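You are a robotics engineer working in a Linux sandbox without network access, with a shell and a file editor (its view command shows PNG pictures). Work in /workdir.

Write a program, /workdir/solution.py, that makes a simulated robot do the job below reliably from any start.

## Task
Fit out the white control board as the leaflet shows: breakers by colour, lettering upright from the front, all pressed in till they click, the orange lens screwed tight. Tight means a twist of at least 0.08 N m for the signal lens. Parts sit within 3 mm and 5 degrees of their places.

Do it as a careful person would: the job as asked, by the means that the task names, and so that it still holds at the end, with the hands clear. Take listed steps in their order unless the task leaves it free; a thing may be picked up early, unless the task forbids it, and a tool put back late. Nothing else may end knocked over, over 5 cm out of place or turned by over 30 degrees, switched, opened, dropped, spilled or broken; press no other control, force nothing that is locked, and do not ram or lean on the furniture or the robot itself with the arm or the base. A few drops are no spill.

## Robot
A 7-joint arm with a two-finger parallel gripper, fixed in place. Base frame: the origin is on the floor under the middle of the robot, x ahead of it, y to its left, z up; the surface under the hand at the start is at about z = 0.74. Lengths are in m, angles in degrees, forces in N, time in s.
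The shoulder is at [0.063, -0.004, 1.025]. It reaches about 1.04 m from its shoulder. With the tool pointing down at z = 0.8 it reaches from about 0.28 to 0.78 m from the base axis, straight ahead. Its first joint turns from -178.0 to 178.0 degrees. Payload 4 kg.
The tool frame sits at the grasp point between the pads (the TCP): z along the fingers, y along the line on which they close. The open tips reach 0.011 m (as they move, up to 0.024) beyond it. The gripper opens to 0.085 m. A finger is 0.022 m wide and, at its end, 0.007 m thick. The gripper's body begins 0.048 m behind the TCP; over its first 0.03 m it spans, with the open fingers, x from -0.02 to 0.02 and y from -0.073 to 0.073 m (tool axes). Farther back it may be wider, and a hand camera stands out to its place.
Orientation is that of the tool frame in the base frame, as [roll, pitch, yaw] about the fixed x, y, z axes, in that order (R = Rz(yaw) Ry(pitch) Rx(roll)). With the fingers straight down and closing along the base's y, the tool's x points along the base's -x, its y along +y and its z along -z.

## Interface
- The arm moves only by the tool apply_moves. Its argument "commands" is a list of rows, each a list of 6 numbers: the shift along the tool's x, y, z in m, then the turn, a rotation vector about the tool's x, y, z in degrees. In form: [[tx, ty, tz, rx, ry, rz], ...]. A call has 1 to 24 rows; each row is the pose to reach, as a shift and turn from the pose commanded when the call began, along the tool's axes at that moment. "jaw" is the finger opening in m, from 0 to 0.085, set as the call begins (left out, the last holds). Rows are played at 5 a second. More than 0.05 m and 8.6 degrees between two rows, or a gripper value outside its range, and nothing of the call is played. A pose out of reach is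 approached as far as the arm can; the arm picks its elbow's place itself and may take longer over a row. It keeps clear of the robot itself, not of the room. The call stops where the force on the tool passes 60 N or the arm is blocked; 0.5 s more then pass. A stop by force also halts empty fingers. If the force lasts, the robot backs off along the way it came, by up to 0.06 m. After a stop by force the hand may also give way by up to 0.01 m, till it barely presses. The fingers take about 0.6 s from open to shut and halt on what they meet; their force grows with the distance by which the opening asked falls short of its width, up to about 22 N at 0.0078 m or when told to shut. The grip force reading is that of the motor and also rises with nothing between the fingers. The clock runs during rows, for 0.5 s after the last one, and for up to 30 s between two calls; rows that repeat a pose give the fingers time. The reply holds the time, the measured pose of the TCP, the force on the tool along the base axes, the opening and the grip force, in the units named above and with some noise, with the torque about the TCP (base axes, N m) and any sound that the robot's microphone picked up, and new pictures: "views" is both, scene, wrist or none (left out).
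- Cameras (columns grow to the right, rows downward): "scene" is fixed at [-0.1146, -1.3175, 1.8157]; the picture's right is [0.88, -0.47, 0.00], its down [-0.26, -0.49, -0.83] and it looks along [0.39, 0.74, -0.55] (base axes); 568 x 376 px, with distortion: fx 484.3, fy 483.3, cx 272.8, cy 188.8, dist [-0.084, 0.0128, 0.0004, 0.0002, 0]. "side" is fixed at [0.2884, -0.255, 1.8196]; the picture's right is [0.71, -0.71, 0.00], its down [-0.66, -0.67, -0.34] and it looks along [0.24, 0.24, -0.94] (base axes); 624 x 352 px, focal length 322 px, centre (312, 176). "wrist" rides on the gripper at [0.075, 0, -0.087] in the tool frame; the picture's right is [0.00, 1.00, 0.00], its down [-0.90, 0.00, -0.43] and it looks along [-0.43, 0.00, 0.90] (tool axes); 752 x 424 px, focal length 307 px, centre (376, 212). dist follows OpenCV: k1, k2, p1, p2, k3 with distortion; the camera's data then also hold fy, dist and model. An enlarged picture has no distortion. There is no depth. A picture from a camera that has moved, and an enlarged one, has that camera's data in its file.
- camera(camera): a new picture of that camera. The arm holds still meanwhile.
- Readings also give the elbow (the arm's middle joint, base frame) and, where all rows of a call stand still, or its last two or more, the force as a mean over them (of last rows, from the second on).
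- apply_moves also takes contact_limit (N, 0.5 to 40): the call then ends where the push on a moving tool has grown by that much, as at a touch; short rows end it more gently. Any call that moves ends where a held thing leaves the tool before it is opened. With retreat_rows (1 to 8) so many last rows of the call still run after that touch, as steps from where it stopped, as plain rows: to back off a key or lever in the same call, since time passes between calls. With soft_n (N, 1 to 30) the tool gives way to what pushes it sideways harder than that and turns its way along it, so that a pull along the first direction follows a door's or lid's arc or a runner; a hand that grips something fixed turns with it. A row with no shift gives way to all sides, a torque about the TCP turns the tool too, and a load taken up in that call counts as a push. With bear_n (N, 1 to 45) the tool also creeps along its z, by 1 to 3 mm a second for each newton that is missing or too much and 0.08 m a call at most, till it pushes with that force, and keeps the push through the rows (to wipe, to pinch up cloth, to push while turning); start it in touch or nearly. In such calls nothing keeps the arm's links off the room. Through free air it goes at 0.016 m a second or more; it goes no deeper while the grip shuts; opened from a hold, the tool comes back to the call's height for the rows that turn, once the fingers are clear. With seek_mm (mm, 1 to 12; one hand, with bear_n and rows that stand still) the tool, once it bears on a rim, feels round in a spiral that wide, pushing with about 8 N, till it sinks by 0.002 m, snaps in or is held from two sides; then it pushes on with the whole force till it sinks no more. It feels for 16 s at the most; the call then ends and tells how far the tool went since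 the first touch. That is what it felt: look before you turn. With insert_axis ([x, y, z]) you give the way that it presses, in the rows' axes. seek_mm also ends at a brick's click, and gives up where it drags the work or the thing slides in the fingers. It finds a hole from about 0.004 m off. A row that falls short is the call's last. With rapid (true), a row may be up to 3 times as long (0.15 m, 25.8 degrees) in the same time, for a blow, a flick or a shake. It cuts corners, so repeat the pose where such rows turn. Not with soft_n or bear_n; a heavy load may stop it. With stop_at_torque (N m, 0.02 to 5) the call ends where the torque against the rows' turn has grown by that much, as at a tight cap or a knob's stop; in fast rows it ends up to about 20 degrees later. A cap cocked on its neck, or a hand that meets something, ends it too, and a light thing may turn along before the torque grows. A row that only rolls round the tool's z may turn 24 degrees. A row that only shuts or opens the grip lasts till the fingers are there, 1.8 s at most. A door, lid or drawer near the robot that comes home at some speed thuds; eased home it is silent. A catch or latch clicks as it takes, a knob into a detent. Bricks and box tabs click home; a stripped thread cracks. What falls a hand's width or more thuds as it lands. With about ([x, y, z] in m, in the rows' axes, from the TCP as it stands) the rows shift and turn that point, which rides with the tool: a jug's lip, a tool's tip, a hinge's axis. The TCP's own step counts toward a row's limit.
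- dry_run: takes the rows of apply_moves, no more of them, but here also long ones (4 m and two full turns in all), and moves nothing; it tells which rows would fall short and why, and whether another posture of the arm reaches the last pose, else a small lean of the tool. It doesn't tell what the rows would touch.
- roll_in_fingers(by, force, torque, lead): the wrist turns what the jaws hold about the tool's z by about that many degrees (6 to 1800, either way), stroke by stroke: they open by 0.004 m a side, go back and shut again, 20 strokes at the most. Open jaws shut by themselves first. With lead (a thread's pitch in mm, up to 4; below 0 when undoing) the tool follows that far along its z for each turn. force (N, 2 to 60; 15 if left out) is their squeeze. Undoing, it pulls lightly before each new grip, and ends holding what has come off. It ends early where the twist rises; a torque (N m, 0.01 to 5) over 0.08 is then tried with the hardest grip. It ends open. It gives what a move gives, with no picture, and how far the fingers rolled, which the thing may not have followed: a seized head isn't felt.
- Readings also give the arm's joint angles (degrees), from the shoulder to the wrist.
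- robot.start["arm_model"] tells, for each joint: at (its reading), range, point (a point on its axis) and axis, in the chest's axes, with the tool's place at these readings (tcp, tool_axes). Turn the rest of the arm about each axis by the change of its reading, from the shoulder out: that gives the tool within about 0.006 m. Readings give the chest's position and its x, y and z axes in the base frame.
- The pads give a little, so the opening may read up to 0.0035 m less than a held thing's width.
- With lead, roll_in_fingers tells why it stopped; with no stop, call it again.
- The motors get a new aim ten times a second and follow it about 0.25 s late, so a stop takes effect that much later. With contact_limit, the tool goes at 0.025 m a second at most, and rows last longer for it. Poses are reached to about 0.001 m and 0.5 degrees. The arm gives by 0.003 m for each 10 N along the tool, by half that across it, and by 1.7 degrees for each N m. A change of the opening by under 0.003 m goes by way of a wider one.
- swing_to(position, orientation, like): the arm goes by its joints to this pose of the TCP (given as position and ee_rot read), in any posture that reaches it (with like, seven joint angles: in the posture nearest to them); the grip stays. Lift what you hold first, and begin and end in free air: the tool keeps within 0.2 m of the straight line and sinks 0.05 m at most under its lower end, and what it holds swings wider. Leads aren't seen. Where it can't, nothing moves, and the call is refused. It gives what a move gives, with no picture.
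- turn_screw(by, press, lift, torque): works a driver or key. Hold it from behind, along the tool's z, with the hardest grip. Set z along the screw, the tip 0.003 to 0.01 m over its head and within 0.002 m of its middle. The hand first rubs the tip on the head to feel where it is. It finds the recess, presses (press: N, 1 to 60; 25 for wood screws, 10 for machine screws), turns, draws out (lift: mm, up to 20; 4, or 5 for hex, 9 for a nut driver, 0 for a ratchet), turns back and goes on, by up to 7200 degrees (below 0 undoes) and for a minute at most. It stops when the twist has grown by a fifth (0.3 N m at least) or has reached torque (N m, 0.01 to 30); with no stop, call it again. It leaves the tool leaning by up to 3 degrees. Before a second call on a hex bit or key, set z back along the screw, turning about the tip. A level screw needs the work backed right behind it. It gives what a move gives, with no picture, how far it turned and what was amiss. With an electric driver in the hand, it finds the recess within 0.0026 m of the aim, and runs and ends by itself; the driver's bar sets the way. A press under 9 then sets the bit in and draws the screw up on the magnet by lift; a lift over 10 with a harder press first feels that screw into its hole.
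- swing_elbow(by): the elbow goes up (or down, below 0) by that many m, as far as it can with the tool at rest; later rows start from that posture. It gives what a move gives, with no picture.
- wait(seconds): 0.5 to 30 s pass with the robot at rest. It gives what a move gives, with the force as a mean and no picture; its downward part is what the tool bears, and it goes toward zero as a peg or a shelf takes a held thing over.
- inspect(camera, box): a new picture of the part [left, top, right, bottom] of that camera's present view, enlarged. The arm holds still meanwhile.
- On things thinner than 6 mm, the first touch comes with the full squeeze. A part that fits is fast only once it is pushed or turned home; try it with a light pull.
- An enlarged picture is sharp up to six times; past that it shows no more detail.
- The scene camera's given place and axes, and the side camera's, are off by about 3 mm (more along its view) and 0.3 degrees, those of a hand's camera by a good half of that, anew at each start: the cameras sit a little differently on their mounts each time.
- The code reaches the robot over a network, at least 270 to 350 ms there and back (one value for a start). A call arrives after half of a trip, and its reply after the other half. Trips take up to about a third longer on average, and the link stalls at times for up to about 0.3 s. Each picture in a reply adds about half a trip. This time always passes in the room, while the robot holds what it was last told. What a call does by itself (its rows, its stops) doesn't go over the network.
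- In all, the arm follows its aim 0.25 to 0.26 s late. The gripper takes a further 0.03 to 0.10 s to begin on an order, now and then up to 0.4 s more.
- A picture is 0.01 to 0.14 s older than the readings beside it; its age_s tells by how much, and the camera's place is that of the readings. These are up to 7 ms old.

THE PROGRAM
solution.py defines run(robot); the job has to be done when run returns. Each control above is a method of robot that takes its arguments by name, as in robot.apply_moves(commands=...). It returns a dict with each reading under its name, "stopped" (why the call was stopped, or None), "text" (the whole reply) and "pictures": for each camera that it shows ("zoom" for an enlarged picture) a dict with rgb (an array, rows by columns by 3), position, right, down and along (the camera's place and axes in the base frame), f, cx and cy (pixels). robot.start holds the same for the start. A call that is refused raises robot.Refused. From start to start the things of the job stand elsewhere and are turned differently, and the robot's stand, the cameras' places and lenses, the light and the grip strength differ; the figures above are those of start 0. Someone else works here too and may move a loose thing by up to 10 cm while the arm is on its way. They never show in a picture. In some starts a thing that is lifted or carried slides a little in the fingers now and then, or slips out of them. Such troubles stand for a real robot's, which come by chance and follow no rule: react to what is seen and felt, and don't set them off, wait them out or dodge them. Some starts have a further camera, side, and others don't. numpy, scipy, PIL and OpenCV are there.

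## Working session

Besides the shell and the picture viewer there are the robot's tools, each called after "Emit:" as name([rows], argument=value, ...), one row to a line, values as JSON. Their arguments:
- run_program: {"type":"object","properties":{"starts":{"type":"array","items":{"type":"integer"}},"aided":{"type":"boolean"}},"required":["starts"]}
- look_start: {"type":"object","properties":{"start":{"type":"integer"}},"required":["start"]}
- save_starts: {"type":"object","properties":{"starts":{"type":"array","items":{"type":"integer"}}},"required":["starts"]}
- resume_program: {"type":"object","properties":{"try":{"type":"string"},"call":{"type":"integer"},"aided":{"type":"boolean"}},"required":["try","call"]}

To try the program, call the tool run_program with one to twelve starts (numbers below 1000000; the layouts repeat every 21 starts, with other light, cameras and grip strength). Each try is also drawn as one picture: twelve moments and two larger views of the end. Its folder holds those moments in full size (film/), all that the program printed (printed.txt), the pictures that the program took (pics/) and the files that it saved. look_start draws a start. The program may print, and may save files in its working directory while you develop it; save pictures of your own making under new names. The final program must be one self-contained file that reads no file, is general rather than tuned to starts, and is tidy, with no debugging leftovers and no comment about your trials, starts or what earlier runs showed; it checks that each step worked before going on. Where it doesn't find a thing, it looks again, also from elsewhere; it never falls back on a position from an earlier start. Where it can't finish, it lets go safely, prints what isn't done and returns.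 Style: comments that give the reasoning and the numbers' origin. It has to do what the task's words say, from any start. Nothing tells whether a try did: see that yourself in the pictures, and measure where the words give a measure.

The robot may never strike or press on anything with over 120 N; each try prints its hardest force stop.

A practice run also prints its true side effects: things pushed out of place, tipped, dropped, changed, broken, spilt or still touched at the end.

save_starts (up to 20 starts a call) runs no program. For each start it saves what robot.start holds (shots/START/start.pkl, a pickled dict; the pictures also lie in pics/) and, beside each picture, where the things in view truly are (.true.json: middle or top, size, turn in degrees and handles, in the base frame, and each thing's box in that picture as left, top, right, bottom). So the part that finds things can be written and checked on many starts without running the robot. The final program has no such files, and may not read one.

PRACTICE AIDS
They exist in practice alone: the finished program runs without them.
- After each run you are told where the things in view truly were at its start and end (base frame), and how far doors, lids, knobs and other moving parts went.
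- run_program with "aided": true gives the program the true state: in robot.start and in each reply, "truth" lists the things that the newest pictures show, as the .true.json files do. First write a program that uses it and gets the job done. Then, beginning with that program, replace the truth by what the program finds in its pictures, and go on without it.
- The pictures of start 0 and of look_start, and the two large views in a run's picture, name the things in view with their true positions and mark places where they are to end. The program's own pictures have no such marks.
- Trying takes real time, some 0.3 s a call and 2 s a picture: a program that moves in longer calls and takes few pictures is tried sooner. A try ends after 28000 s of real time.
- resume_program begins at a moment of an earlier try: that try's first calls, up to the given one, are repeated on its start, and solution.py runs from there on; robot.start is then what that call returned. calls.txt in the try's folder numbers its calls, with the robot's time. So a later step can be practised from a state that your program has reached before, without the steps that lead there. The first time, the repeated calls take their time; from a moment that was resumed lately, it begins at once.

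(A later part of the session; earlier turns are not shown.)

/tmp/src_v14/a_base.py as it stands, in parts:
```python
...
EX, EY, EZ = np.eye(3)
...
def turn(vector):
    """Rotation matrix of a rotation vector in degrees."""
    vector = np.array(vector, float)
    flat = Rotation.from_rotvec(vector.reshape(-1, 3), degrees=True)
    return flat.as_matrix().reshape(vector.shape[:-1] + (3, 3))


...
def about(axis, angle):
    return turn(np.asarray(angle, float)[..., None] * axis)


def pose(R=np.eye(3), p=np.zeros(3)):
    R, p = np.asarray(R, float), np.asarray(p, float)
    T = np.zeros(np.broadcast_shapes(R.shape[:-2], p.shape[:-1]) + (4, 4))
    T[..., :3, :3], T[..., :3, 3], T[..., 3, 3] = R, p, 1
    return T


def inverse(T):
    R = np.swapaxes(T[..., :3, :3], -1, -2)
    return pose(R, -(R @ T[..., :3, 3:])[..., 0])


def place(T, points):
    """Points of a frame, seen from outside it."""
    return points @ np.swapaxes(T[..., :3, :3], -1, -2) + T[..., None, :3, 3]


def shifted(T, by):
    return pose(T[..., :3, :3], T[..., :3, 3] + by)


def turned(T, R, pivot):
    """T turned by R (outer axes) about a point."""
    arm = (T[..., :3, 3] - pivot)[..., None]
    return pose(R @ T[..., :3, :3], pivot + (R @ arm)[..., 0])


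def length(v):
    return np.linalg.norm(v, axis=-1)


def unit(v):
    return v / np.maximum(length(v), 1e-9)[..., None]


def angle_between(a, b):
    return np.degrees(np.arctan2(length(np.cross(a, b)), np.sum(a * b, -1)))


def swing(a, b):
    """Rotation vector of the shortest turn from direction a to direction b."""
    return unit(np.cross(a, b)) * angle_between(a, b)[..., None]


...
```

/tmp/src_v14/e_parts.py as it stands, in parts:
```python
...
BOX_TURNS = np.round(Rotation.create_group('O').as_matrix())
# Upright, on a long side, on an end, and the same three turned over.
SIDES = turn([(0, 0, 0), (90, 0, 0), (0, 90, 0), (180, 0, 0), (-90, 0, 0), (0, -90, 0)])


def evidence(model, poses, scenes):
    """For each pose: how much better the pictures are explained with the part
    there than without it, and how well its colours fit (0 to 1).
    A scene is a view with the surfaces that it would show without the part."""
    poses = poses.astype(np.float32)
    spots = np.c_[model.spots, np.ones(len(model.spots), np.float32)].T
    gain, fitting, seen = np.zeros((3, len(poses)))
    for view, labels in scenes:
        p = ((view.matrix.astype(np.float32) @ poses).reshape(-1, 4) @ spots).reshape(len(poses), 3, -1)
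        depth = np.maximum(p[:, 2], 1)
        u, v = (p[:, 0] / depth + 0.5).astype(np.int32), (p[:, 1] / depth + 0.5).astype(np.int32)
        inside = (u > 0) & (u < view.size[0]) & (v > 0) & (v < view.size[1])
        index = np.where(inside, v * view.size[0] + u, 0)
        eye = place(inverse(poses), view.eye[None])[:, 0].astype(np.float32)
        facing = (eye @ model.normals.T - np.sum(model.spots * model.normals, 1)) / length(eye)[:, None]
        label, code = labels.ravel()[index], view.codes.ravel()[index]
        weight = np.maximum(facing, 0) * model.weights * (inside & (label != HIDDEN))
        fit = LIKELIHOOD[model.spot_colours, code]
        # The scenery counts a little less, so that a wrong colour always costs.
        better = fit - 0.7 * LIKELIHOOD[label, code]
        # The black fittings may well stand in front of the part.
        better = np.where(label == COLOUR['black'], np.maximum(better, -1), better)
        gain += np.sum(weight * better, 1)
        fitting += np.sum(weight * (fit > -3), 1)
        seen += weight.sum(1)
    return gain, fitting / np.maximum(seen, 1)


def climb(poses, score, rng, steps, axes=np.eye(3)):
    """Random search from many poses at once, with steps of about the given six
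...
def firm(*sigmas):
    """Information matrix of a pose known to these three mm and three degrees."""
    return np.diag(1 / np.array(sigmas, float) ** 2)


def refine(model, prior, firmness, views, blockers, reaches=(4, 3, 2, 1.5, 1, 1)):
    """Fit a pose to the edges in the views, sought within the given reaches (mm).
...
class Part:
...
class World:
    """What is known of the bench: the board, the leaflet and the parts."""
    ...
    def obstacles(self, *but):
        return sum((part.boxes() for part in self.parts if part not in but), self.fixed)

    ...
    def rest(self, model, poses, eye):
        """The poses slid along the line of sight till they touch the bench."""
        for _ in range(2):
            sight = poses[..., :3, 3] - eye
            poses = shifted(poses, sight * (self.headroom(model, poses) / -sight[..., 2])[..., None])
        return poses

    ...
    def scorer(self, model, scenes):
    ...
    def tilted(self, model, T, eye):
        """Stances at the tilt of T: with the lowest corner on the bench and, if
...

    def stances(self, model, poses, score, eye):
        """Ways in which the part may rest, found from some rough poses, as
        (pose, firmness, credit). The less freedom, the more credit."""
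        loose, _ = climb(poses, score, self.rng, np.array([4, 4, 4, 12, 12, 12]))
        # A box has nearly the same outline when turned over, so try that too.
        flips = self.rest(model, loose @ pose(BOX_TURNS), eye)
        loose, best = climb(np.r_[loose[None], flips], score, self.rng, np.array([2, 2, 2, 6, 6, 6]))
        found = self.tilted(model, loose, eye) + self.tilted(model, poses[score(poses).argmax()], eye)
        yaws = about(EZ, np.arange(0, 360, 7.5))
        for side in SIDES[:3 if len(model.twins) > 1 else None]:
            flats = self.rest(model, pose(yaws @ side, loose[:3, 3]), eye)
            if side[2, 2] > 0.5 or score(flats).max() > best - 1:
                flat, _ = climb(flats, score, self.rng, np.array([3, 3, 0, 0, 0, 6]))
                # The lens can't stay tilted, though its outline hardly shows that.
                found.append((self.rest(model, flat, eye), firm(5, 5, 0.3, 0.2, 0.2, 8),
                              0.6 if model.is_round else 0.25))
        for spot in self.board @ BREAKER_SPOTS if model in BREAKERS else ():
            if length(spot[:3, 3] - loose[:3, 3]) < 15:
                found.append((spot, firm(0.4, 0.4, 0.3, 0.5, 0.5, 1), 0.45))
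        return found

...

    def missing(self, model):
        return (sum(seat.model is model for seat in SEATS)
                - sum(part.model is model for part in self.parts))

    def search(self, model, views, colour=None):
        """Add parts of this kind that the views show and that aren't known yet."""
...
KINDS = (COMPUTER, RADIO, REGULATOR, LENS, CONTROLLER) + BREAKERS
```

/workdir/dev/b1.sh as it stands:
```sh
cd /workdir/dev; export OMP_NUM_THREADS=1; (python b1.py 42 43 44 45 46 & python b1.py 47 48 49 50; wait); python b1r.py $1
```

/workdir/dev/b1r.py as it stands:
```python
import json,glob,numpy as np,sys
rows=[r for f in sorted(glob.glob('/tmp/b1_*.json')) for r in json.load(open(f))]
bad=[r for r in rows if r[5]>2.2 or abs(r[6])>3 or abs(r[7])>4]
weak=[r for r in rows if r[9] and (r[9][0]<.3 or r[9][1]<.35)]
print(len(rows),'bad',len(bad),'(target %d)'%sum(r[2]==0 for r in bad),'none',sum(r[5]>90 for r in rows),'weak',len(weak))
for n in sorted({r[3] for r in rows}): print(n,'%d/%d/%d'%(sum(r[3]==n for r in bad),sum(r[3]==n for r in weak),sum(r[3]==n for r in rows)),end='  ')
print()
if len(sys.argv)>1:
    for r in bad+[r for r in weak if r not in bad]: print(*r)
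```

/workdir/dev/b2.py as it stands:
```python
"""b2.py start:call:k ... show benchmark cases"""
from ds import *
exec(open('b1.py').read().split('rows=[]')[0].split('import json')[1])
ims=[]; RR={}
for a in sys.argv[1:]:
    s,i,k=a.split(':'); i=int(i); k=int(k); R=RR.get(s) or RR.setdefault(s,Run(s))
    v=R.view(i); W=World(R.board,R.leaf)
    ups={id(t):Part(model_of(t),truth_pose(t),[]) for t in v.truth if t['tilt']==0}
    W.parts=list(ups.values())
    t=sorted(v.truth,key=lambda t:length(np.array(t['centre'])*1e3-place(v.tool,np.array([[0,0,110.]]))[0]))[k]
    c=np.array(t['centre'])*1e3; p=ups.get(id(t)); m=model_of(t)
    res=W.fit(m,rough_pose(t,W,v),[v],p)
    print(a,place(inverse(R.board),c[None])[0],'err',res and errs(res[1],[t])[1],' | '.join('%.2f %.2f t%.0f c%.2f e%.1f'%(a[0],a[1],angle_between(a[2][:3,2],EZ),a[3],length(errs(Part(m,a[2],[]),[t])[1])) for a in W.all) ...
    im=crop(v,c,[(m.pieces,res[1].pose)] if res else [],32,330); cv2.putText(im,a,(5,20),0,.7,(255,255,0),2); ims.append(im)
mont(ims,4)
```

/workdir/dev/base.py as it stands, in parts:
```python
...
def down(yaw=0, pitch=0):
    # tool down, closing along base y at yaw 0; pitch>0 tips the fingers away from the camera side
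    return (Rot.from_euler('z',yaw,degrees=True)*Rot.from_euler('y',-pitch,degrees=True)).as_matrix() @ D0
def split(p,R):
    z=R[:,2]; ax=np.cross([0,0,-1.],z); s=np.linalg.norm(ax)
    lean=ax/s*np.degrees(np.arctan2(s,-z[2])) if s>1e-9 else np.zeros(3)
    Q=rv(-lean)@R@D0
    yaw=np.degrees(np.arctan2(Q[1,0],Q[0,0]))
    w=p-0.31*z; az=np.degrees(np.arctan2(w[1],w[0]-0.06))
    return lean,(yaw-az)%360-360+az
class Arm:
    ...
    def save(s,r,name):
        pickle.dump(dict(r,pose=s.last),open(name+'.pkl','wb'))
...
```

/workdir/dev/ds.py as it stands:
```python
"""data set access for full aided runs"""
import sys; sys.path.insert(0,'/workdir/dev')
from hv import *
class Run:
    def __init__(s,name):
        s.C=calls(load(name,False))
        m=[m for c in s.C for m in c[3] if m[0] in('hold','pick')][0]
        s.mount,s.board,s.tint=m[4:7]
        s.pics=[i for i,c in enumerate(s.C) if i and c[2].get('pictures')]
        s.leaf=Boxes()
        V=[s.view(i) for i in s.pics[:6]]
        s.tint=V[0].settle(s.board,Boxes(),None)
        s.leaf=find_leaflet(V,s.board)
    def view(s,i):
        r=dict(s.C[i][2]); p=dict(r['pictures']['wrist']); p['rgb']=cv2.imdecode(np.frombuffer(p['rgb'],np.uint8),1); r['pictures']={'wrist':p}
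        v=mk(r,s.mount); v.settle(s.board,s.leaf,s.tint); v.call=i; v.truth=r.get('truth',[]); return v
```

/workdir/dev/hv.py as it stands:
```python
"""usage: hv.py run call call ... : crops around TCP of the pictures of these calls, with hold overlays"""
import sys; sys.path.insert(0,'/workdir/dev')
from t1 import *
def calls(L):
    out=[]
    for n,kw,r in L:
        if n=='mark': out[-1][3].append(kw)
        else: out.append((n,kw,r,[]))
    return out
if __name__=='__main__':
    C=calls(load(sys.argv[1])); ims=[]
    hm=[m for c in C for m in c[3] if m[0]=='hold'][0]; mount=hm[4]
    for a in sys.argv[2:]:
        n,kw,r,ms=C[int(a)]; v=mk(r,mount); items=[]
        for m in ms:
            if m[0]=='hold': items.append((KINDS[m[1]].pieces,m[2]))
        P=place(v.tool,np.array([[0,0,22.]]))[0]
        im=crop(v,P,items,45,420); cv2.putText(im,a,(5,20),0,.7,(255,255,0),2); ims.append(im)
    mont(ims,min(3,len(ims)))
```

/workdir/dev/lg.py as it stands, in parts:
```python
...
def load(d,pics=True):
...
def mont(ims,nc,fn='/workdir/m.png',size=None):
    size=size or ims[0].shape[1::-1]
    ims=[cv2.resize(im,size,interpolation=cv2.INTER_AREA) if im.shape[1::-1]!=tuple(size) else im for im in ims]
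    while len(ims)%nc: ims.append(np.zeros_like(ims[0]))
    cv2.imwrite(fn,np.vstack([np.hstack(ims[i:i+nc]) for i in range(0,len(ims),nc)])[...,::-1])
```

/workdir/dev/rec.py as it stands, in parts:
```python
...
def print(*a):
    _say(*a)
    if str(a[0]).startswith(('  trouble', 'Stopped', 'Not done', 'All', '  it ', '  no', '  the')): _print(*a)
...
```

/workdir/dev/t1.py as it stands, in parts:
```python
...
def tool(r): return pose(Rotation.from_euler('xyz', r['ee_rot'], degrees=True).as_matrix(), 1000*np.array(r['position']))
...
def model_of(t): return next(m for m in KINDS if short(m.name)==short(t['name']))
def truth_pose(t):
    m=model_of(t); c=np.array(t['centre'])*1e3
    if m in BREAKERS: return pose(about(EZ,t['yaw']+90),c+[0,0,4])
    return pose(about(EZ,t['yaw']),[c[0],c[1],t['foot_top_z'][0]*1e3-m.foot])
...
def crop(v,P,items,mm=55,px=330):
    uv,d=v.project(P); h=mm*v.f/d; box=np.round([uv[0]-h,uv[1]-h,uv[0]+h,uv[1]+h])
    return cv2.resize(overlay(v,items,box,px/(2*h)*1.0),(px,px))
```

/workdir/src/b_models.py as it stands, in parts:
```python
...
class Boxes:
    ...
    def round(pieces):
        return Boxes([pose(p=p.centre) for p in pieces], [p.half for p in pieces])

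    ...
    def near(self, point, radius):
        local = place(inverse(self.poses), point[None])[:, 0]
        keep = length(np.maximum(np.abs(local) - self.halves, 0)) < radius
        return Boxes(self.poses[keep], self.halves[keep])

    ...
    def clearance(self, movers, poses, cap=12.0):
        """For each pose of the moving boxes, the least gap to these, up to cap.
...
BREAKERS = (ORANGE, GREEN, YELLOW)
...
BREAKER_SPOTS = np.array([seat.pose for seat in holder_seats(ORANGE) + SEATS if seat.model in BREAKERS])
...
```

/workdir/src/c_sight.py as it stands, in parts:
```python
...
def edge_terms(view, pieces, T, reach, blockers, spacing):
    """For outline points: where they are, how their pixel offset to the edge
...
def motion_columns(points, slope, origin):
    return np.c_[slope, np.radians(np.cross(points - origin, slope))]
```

View /workdir/m.png

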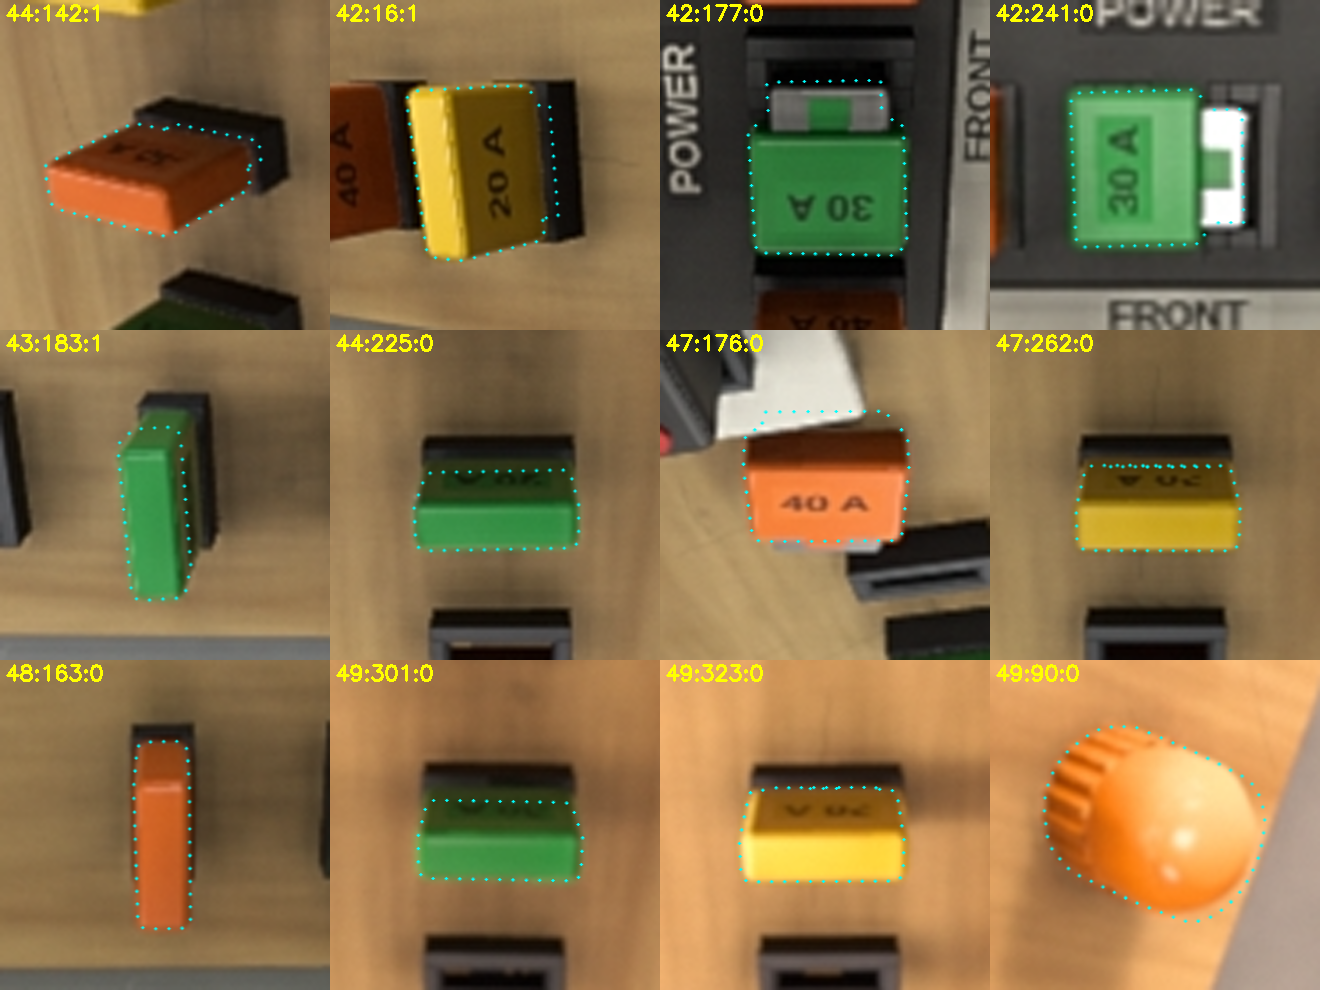

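```bash
cd /workdir/dev; cat > c5.py <<'E'
from ds import *
cases=[]
for s in ('43','44','47','48','49','50'):
    R=Run(s); W=World(R.board,R.leaf)
    for i in R.pics[6:]:
        r=R.C[i][2]
        if r['opening']<0.083: continue
        v=None
        for t in r.get('truth',[]):
            if 'breaker' not in t['name'] or t['tilt']: continue
            c=np.array(t['centre'])*1e3
            sp=R.board@BREAKER_SPOTS; d=length(sp[:,:3,3]-c-[0,0,4]); j=d.argmin()
            if d[j]>1.5: continue
            if length(c-place(tool(r),np.array([[0,0,110.]]))[0])>50: continue
            v=v or R.view(i)
            others=[Part(model_of(u),truth_pose(u),[]) for u in r['truth'] if u is not t and u['tilt']==0]
            W.parts=others
            cases.append((s,i,v,model_of(t),sp[j],W.obstacles().near(c,90)))
print(len(cases))
rows=[]
for s,i,v,m,T,bl in cases:
    P,slope,off,w,ag=edge_terms(v,m.pieces[:1],T,1.5,bl,2)
    L=place(inverse(T),P); n=unit(slope)@T[:3,:3]; mm=off/length(slope)
    rows+=[(*l,*q,o,a,int(s)) for l,q,o,a in zip(L,n,mm,ag)]
D=np.array(rows); np.save('/tmp/c5.npy',D)
def st(name,k): 
    if k.sum()>10: print(name,k.sum(),'off',np.round(np.percentile(D[k,6],[10,25,50,75,90]),2).tolist(),'agree %.2f'%np.mean(D[k,7]>.3))
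x,y,z=np.abs(D[:,0]),np.abs(D[:,1]),D[:,2]; nx,ny,nz=np.abs(D[:,3]),np.abs(D[:,4]),D[:,5]
st('top long',(z>11)&(ny>.7)); st('top end',(z>11)&(nx>.7)); st('upright x',(abs(z)<11)&(nx>.7)); st('upright y',(abs(z)<11)&(ny>.7)); st('bottom long',(z<-11)&(ny>.7)); st('bottom end',(z<-11)&(nx>.7))
for s in np.unique(D[:,8]): st('top long %d'%s,(z>11)&(ny>.7)&(D[:,8]==s)); st('   x',(nx>.7)&(D[:,8]==s))
E
python c5.py
```

```text
63
top long 1155 off [-0.44, -0.2, 0.01, 0.17, 0.37] agree 0.83
top end 354 off [-0.46, -0.22, -0.0, 0.22, 0.41] agree 0.81
upright x 166 off [-0.79, -0.4, -0.16, 0.08, 0.36] agree 0.63
upright y 312 off [-0.6, -0.26, 0.01, 0.21, 0.33] agree 0.68
bottom long 641 off [-0.2, 0.04, 0.32, 0.49, 0.64] agree 0.48
bottom end 208 off [-0.25, 0.01, 0.3, 0.43, 0.7] agree 0.73
top long 43 187 off [-0.59, -0.36, -0.04, 0.17, 0.29] agree 0.76
   x 113 off [-0.41, -0.28, -0.04, 0.38, 0.5] agree 0.73
top long 44 244 off [-0.34, -0.16, -0.0, 0.18, 0.53] agree 0.84
   x 154 off [-0.48, -0.22, -0.01, 0.28, 0.5] agree 0.73
top long 47 204 off [-0.61, -0.12, 0.09, 0.23, 0.48] agree 0.75
   x 128 off [-0.39, -0.15, 0.03, 0.26, 0.36] agree 0.85
top long 48 128 off [-0.44, -0.2, 0.05, 0.24, 0.51] agree 0.78
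   x 86 off [-0.75, -0.29, 0.19, 0.36, 0.53] agree 0.60
top long 49 162 off [-0.46, -0.28, -0.02, 0.11, 0.22] agree 0.88
   x 110 off [-0.7, -0.24, 0.04, 0.36, 0.53] agree 0.65
top long 50 230 off [-0.22, -0.1, -0.01, 0.12, 0.23] agree 0.92
   x 137 off [-0.38, -0.18, 0.02, 0.23, 0.4] agree 0.85
```

```bash
cd /workdir; python - <<'E'
p='src/e_parts.py'; s=open(p).read()
a=s.index("    def stances("); b=s.index("    def missing(")
s=s[:a]+'''    def flat(self, model, T, eye):
        """The stance on the face of T that is most nearly down. The lens can't
        stay tilted and seldom lies, though its outline hardly shows either."""
        axis = np.abs(T[2, :3]).argmax()
        level = turned(T, turn(swing(T[:3, axis] * np.sign(T[2, axis]), EZ)), T[:3, 3])
        return (self.rest(model, level, eye), firm(5, 5, 0.3, 0.2, 0.2, 8),
                0.6 if model.is_round and axis == 2 else 0.25)

    def stances(self, model, poses, score, eye):
        """Ways in which the part may rest, found from some rough poses, as
        (pose, firmness, credit). The less freedom, the more credit."""
        loose, _ = climb(poses, score, self.rng, np.array([4, 4, 4, 12, 12, 12]))
        # A box has nearly the same outline when turned over, so try that too.
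        flips = self.rest(model, loose @ pose(BOX_TURNS), eye)
        loose, best = climb(np.r_[loose[None], flips], score, self.rng, np.array([2, 2, 2, 6, 6, 6]))
        found = self.tilted(model, loose, eye) + self.tilted(model, poses[score(poses).argmax()], eye)
        yaws = about(EZ, np.arange(0, 360, 7.5))
        for side in SIDES[:3 if len(model.twins) > 1 else None]:
            flats = self.rest(model, pose(yaws @ side, loose[:3, 3]), eye)
            if side[2, 2] > 0.5 or score(flats).max() > best - 1:
                found.append(self.flat(model, climb(flats, score, self.rng, np.array([3, 3, 0, 0, 0, 6]))[0], eye))
        for spot in self.board @ BREAKER_SPOTS if model in BREAKERS else ():
            if length(spot[:3, 3] - loose[:3, 3]) < 22:
                found.append((spot, firm(0.4, 0.4, 0.3, 0.5, 0.5, 1), 0.45 + MOST_CLASH))
        return found

    def fit(self, model, poses, views, but=None):
        """The best fit that can be reached from some rough poses:
        (merit, part), or None if it doesn't look like such a part."""
        scenes, eye = self.scenes(views, but), views[0].eye
        score, obstacles = self.scorer(model, scenes), self.obstacles(but)

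        def judge(rough, firmness, credit):
            T, share = refine(model, rough, firmness, views, obstacles.near(rough[:3, 3], 90))
            depth = -self.fixed.clearance(model.boxes, T[None])[0]
            return score(T[None])[0] + 2 * share + credit - np.clip(0.2 * (depth - 1.5), 0, MOST_CLASH), share, T, credit

        results = [judge(*stance) for stance in self.stances(model, poses, score, eye)]
        results.append(judge(*self.flat(model, max(results, key=lambda result: result[1])[2], eye)))
        merit, share, T, credit = max(results, key=lambda result: result[0])
        if 0.25 < share < 0.65 and merit > 1:
            # A poor outline often means that the tilt is wrong.
            rocked = T @ pose(turn([(a, 0, 0) for a in (-30, -12, 12, 30)] + [(0, -12, 0), (0, 12, 0)]))
            results += [judge(*self.tilted(model, rough, eye)[0]) for rough in rocked]
            merit, share, T, credit = max(results, key=lambda result: result[0])
        colours = evidence(model, T[None], scenes)[1][0]
        self.last = (merit, share, colours, credit); self.all = results
        return (merit, Part(model, T, views)) if share > 0.4 and colours > 0.5 else None

'''+s[b:]
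s=s.replace("""

def evidence(""","""# A pose that reaches into a fixture loses up to this much merit. Holders and
# slots count as solid, so a breaker that stands properly in one gets it back.
MOST_CLASH = 0.8


def evidence(""",1).replace("(0, -90, 0)])# A pose","(0, -90, 0)])\n# A pose")
open(p,'w').write(s)
E
bash dev/b1.sh v
```

```text
345 bad 31 (target 12) none 2 weak 4
G 11/0/75  O 10/0/57  Y 6/0/74  com 0/0/8  con 3/3/49  len 0/1/28  rad 1/0/14  reg 0/0/40  
42 16 1 Y 0 4.5 0.4 0.0 [2.67, 0.82, 0.87, 0.25] [1.52, 0.76]
42 177 0 G 90 0.5 0.0 5.3 [4.32, 0.9, 0.94, -0.15] None
42 241 0 G 90 10.9 0.0 -0.0 [3.34, 0.73, 1.0, 0.25] None
43 104 0 con 0 1.6 1.7 4.4 [1.68, 0.56, 0.77, 0.0] [0.3, 0.46]
44 127 1 Y 0 5.0 0.5 0.0 [2.89, 0.82, 0.92, 0.25] [1.72, 0.86]
45 494 1 O 13 5.5 -0.3 -13.0 [3.01, 0.73, 0.91, 0.25] None
45 509 1 O 14 33.0 -8.6 79.5 [2.97, 0.53, 1.0, 0.0] None
46 174 1 G 0 16.8 -15.0 10.1 [3.54, 0.79, 0.78, 0.0] [1.74, 0.64]
47 36 0 rad 8 6.0 0.5 -8.0 [4.26, 0.46, 0.98, 0.25] None
47 176 0 O 90 7.1 0.0 0.0 [3.56, 0.74, 0.87, 0.25] None
47 176 1 G 0 7.5 -3.6 0.0 [3.53, 0.92, 0.8, 0.25] [1.52, 0.74]
48 101 1 O 14 3.2 -0.2 2.4 [2.38, 0.92, 0.91, 0.0] None
48 130 1 Y 0 3.8 -1.8 0.0 [3.12, 1.0, 0.93, 0.25] [1.57, 0.96]
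48 185 0 O 14 3.0 0.5 -1.1 [2.28, 0.83, 0.91, 0.0] None
48 236 1 Y 0 5.1 0.1 0.0 [3.11, 0.92, 0.86, 0.25] [1.68, 0.83]
48 237 0 G 61 4.0 0.0 2.0 [1.34, 0.81, 0.93, 0.0] None
48 237 1 Y 0 16.4 -0.2 90.0 [3.22, 0.58, 0.85, 0.25] [1.76, 0.86]
48 257 1 con 0 2.4 0.3 0.0 [2.68, 0.61, 0.88, 0.25] [1.13, 0.57]
49 51 1 con 0 2.6 -0.6 4.7 [1.74, 0.82, 0.87, 0.0] [-0.11, 0.46]
49 81 1 O 49 2.3 0.0 0.9 [2.26, 0.67, 0.76, 0.0] None
49 127 1 O 49 6.8 0.0 54.9 [2.04, 0.64, 0.86, 0.0] None
49 202 1 Y 0 5.8 -0.9 10.4 [1.67, 0.69, 0.85, 0.0] [0.54, 0.52]
49 242 0 O 50 171.5 99.0 99.0 [0.61, 0.27, 0.35, 0.0] None
49 242 1 G 7 6.0 -2.9 2.6 [2.98, 0.92, 0.87, 0.0] None
49 245 0 G 7 3.5 -0.5 -7.0 [1.25, 0.55, 0.9, 0.25] None
49 247 0 G 7 171.5 99.0 99.0 [0.94, 0.14, 0.6, 1.25] None
49 249 0 G 7 5.7 0.3 -7.0 [2.59, 0.87, 0.7, 0.25] None
49 249 1 O 50 3.5 0.0 10.3 [4.31, 0.75, 1.0, 0.0] None
49 250 0 G 7 5.6 -0.3 -7.0 [2.32, 0.79, 0.65, 0.25] None
49 250 1 O 50 4.3 0.0 12.2 [3.88, 0.69, 0.93, 0.0] None
49 274 1 G 0 2.8 -0.3 0.0 [2.53, 0.76, 0.91, 0.25] [1.44, 0.71]
48 151 0 con 0 1.4 -0.1 0.0 [2.57, 0.92, 0.83, 0.25] [0.24, 0.88]
49 111 0 len 0 1.5 0.0 0.0 [2.87, 0.74, 1.0, 0.6] [0.98, 0.32]
49 175 0 con 0 0.7 0.3 0.0 [2.18, 0.86, 0.83, 0.25] [-0.16, 0.82]
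```

```bash
cd /workdir; python - <<'E'
p='src/e_parts.py'; s=open(p).read()
s=s.replace("""            if length(spot[:3, 3] - loose[:3, 3]) < 22:""","""            if min(length(spot[:3, 3] - stance[0][:3, 3]) for stance in found) < 15:""")
s=s.replace("""        for spot in self.board @ BREAKER_SPOTS if model in BREAKERS else ():
            if min(length(spot[:3, 3] - stance[0][:3, 3]) for stance in found) < 15:
                found.append((spot, firm(0.4, 0.4, 0.3, 0.5, 0.5, 1), 0.45 + MOST_CLASH))
""","""        centres = np.array([stance[0][:3, 3] for stance in found])
        for spot in self.board @ BREAKER_SPOTS if model in BREAKERS else ():
            if length(centres - spot[:3, 3]).min() < 12:
                found.append((spot, firm(0.4, 0.4, 0.3, 0.5, 0.5, 1), 0.45 + MOST_CLASH))
""")
open(p,'w').write(s)
E
cd dev; python b2.py 48:185:0 48:237:0 49:245:0 49:247:0 49:249:0 47:36:0 45:494:1 49:242:0 42:241:0 46:174:1 43:104:0 49:175:0 | cut -c1-260
```

```text
48:185:0 [-68.11 317.72  12.85] err [-0.01 -0.84 -2.88] 2.17 0.77 t12 c0.00 e3.1 | 2.28 0.83 t13 c0.00 e3.0 | 1.98 0.67 t0 c0.25 e4.2 | 0.84 0.13 t90 c0.25 e17.0 | 1.33 0.41 t90 c0.25 e6.0 | 2.12 0.22 t0 c1.25 e3.2 | 1.99 0.67 t0 c0.25 e4.2
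48:237:0 [-59.1  296.72   2.85] err [-0.14 -3.82 -1.16] 1.14 0.68 t66 c0.00 e6.8 | 1.34 0.81 t63 c0.00 e4.0 | -0.42 0.06 t0 c0.25 e24.5 | 0.49 0.39 t90 c0.25 e9.7 | -0.31 0.14 t90 c0.25 e23.6 | -0.09 0.00 t0 c1.25 e21.9 | -0.03 0.31 t90 c0.25 e24.7
49:245:0 [ -68.3  -272.78   12.16] err [ 0.73  1.21 -3.18] 1.07 0.53 t3 c0.00 e3.7 | 1.15 0.64 t6 c0.00 e3.0 | 1.25 0.55 t0 c0.25 e3.5 | 1.12 0.58 t90 c0.25 e6.3 | 0.78 0.05 t0 c1.25 e2.5 | 1.21 0.53 t0 c0.25 e3.4 | -0.92 0.22 t31 c0.00 e4.6 | 0.77 0.50 t7 c0.
49:247:0 [ -68.3  -272.78   12.16] err None 0.87 0.57 t9 c0.00 e3.2 | 0.79 0.50 t7 c0.00 e3.1 | 0.76 0.44 t0 c0.25 e3.5 | 0.55 0.39 t90 c0.25 e5.3 | 0.94 0.14 t0 c1.25 e2.7 | 0.77 0.47 t0 c0.25 e3.8
49:249:0 [ -68.3  -272.78   12.16] err [ 0.03  4.75 -3.13] 1.69 0.33 t120 c0.00 e22.1 | 2.49 0.84 t4 c0.00 e5.8 | 2.59 0.87 t0 c0.25 e5.7 | 0.88 0.09 t90 c0.25 e40.9 | 1.52 0.11 t90 c0.25 e20.5 | 1.63 0.29 t0 c1.25 e2.5 | 2.59 0.87 t0 c0.25 e5.7
47:36:0 [-151.03 -147.92   -3.12] err [-1.45  0.1  -5.81] 4.05 0.49 t8 c0.00 e0.7 | 4.00 0.48 t8 c0.00 e0.7 | 4.26 0.46 t0 c0.25 e6.0 | 3.69 0.33 t0 c0.25 e5.4 | 0.73 0.21 t31 c0.00 e2.9 | 3.99 0.47 t3 c0.00 e4.6 | 4.20 0.58 t7 c0.00 e1.1 | 2.35 0.18 t17 c0.00
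45:494:1 [-68.44 317.84  12.11] err [ 0.06  4.57 -3.09] 1.35 0.49 t111 c0.00 e15.3 | 2.19 0.78 t16 c0.00 e3.3 | 3.07 0.76 t0 c0.25 e5.5 | 1.64 0.27 t90 c0.25 e23.3 | 2.29 0.55 t90 c0.25 e8.6 | 2.27 0.47 t0 c1.25 e3.1 | 3.06 0.76 t0 c0.25 e5.5
49:242:0 [ -55.3  -294.78    4.16] err None 0.49 0.24 t87 c0.00 e2.5 | 0.61 0.27 t50 c0.00 e4.0 | -0.94 0.00 t0 c0.25 e14.3 | -0.59 0.19 t90 c0.25 e10.9 | -0.81 0.16 t90 c0.25 e11.8
42:241:0 [-29.66   4.09  27.87] err [ -0.65  -0.08 -10.88] 2.94 0.64 t86 c0.00 e5.2 | 3.07 0.78 t87 c0.00 e3.8 | 2.89 0.77 t88 c-0.15 e3.5 | 1.83 0.75 t0 c0.25 e6.4 | 3.34 0.72 t90 c0.25 e10.9 | 1.60 0.17 t0 c1.25 e9.9 | 3.34 0.73 t90 c0.25 e10.9
46:174:1 [-68.02 275.03  11.06] err [ 8.2  14.07 -2.04] 2.39 0.44 t90 c0.00 e42.4 | 3.21 0.92 t0 c0.00 e8.0 | 3.73 0.69 t0 c0.25 e16.4 | 2.70 0.37 t90 c0.25 e50.4 | 3.48 0.64 t0 c1.25 e0.2 | 3.05 0.92 t0 c0.25 e5.5
43:104:0 [219.9  305.29  -7.03] err [ 1.39 -0.05  0.77] 1.56 0.54 t2 c0.00 e1.5 | 1.35 0.52 t0 c0.00 e1.3 | 1.53 0.46 t0 c0.25 e1.6 | 1.50 0.49 t0 c0.25 e0.8 | 0.53 0.35 t37 c0.00 e17.6 | 1.68 0.56 t4 c0.00 e1.6 | 1.40 0.51 t1 c0.00 e0.7 | -1.21 0.13 t24 c0.00
49:175:0 [ 191.7  -429.76   -6.84] err [ 0.7   0.19 -0.15] 1.93 0.88 t1 c0.00 e0.8 | 1.92 0.88 t1 c0.00 e0.7 | 2.18 0.86 t0 c0.25 e0.7 | 2.18 0.85 t0 c0.25 e0.7
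```

View /workdir/m.png

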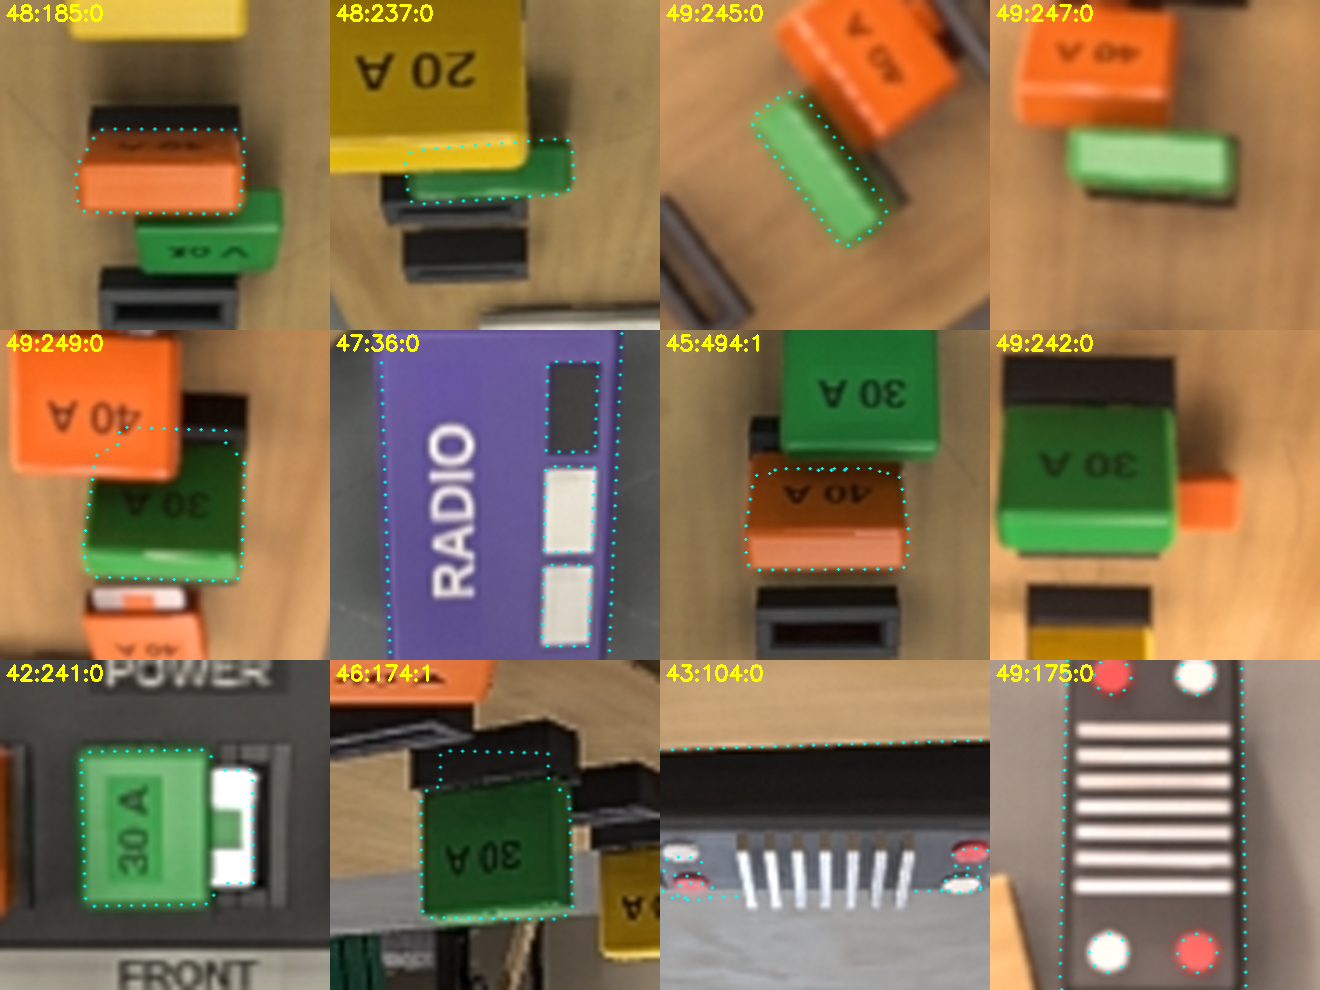

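```bash
cd /workdir; for s in 42 43 44 45 46 47 48 49 50; do f=$(ls -d runs/*_start$s | tail -1); g=$(find $f -name dev.txt); python - $g $s <<'E'
import sys,re
L=open(sys.argv[1]).read().split('\n'); name=''
for l in L:
    if ' for the ' in l: name=l.split('] ')[1][:22]
    m=re.search(r'TRUE \[(.*?)\] tilt (\d+)/(\d+)',l)
    if m:
        v=[float(x) for x in m.group(1).split()]
        if max(abs(v[0]),abs(v[1]))>1.2 or abs(v[2]+.8)>1.5 or abs(int(m.group(2))-int(m.group(3)))>2: print(sys.argv[2],l.split()[0],name,v,m.group(2),m.group(3))
E
done; grep -h "left the tool" runs/01[34]*/dev.txt runs/01[34]*/*/dev.txt 2>/dev/null | cut -c1-150
```

```text
43 [109 speed controller for t [1.8, -0.1, -0.4] 4 0
44 [244 yellow breaker for the [-0.0, 0.0, 1.2] 0 0
47 [41 radio for the frame at [0.6, -0.1, -0.9] 4 0
47 [125 speed controller for t [0.8, 0.2, 0.9] 1 0
47 [210 green breaker for the  [0.0, 0.0, 2.6] 0 0
47 [267 yellow breaker for the [1.8, -0.3, -2.9] 4 0
47 [273 yellow breaker for the [1.7, 0.1, -3.2] 4 0
48 [142 speed controller for t [-0.5, 0.4, 1.6] 1 0
48 [211 orange breaker for the [-0.2, -0.4, 1.4] 5 0
49 [56 radio for the bench at [-0.0, -0.2, 0.2] 3 0
49 [236 orange breaker for the [-1.3, -0.2, -0.9] 0 0
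49 [256 orange breaker for the [0.1, -0.4, -4.3] 73 90
49 [306 green breaker for the  [1.9, 0.4, -3.1] 6 0
49 [310 green breaker for the  [1.7, 0.0, -3.3] 6 0
[39 121]   trouble: stopped in row 11: the held thing left the tool; the commanded pose is now the measured one
[242 574]   trouble: stopped in row 7: the held thing left the tool; the commanded pose is now the measured one
```

```bash
cd /workdir; python - <<'E'
p='src/e_parts.py'; s=open(p).read()
s=s.replace("""    def stances(self""","""    def wedged(self, model, T):
        \"\"\"The stance of a breaker that leans in a holder or slot, if T is near one.\"\"\"
        feet = place(np.r_[T[None], self.board @ BREAKER_SPOTS], model.foot * EZ[None])[:, 0]
        shifts = feet[1:] - feet[0]
        shift = shifts[length(shifts).argmin()]
        pivot = motion_columns(np.tile(feet[0], (3, 1)), np.eye(3), T[:3, 3])
        near = model in BREAKERS and length(shift) < 10 and T[2, 2] > 0.8
        return [(shifted(T, shift + 0.5 * EZ), firm(9, 9, 9, 8, 8, 2) + pivot.T @ pivot, MOST_CLASH)] * bool(near)

    def stances(self""")
s=s.replace("""        results.append(judge(*self.flat(model, max(results, key=lambda result: result[1])[2], eye)))
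""","""        sharpest = max(results, key=lambda result: result[1])[2]
        results += [judge(*stance) for stance in [self.flat(model, sharpest, eye)] + self.wedged(model, sharpest)]
""")
open(p,'w').write(s)
E
bash dev/b1.sh v | cut -c1-70 | awk 'NR<3 || $3==0'
cd dev; cat > h1.py <<'E'
"""cache in-hand cases"""
from ds import *
import pickle
cases=[]
for s in sys.argv[1:]:
    R=Run(s)
    for i,c in enumerate(R.C):
        for m in c[3]:
            if m[0] in ('hold','pick') and c[2].get('truth') and c[2].get('pictures'):
                M=KINDS[m[1]]; P=m[3]; mid=place(P,np.array([[0,0,(M.top+M.foot)/2]]))[0]
                t=min(c[2]['truth'],key=lambda t:length(mid-1e3*np.array(t['centre'])))
                cases.append((s,i,m[0],m[1],P,1e3*np.array(t['centre'])-mid,t['tilt']-angle_between(P[:3,2],EZ)))
pickle.dump(cases,open('/tmp/h1.pkl','wb')); print(len(cases))
E
python h1.py 42 43 44 45 46 47 48 49 50
```

```text
345 bad 19 (target 9) none 1 weak 4
G 8/0/75  O 7/0/57  Y 0/0/74  com 0/0/8  con 3/3/49  len 0/1/28  rad 1
42 177 0 G 90 0.5 0.0 5.3 [4.32, 0.9, 0.94, -0.15] None
42 241 0 G 90 10.9 0.0 -0.0 [3.34, 0.73, 1.0, 0.25] None
43 104 0 con 0 1.6 1.7 4.4 [1.68, 0.56, 0.77, 0.0] [0.3, 0.46]
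47 36 0 rad 8 6.0 0.5 -8.0 [4.26, 0.46, 0.98, 0.25] None
47 176 0 O 90 7.1 0.0 0.0 [3.56, 0.74, 0.87, 0.25] None
48 237 0 G 61 4.0 0.0 2.0 [1.34, 0.81, 0.93, 0.0] None
49 242 0 O 50 171.5 99.0 99.0 [0.61, 0.27, 0.35, 0.0] None
49 249 0 G 7 5.7 0.3 -7.0 [2.59, 0.87, 0.7, 0.25] None
49 250 0 G 7 5.6 -0.3 -7.0 [2.32, 0.79, 0.65, 0.25] None
48 151 0 con 0 1.4 -0.1 0.0 [2.57, 0.92, 0.83, 0.25] [0.24, 0.88]
49 111 0 len 0 1.5 0.0 0.0 [2.87, 0.74, 1.0, 0.6] [0.98, 0.32]
49 175 0 con 0 0.7 0.3 0.0 [2.18, 0.86, 0.83, 0.25] [-0.16, 0.82]
282
```

```bash
cd /workdir/dev; cat > h2.py <<'E'
from ds import *
import pickle
cases=pickle.load(open('/tmp/h1.pkl','rb')); RR={}
def getview(s,i):
    R=RR.get(s) or RR.setdefault(s,Run(s)); return R.view(i),R
if __name__=='__main__':
    ims=[]; sel=[c for c in cases if c[2]=='hold' and KINDS[c[3]] in BREAKERS]
    for s,i,kind,k,P,e,dt in sel[2::7][:12]:
        v,R=getview(s,i); v.fingers[:]=0
        im=crop(v,P[:3,3]-[0,0,4],[(KINDS[k].pieces,P)],30,330); cv2.putText(im,'%s:%d'%(s,i),(5,20),0,.7,(255,255,0),2); ims.append(im)
    mont(ims,4)
E
python h2.py
```

```text
(no output)
```

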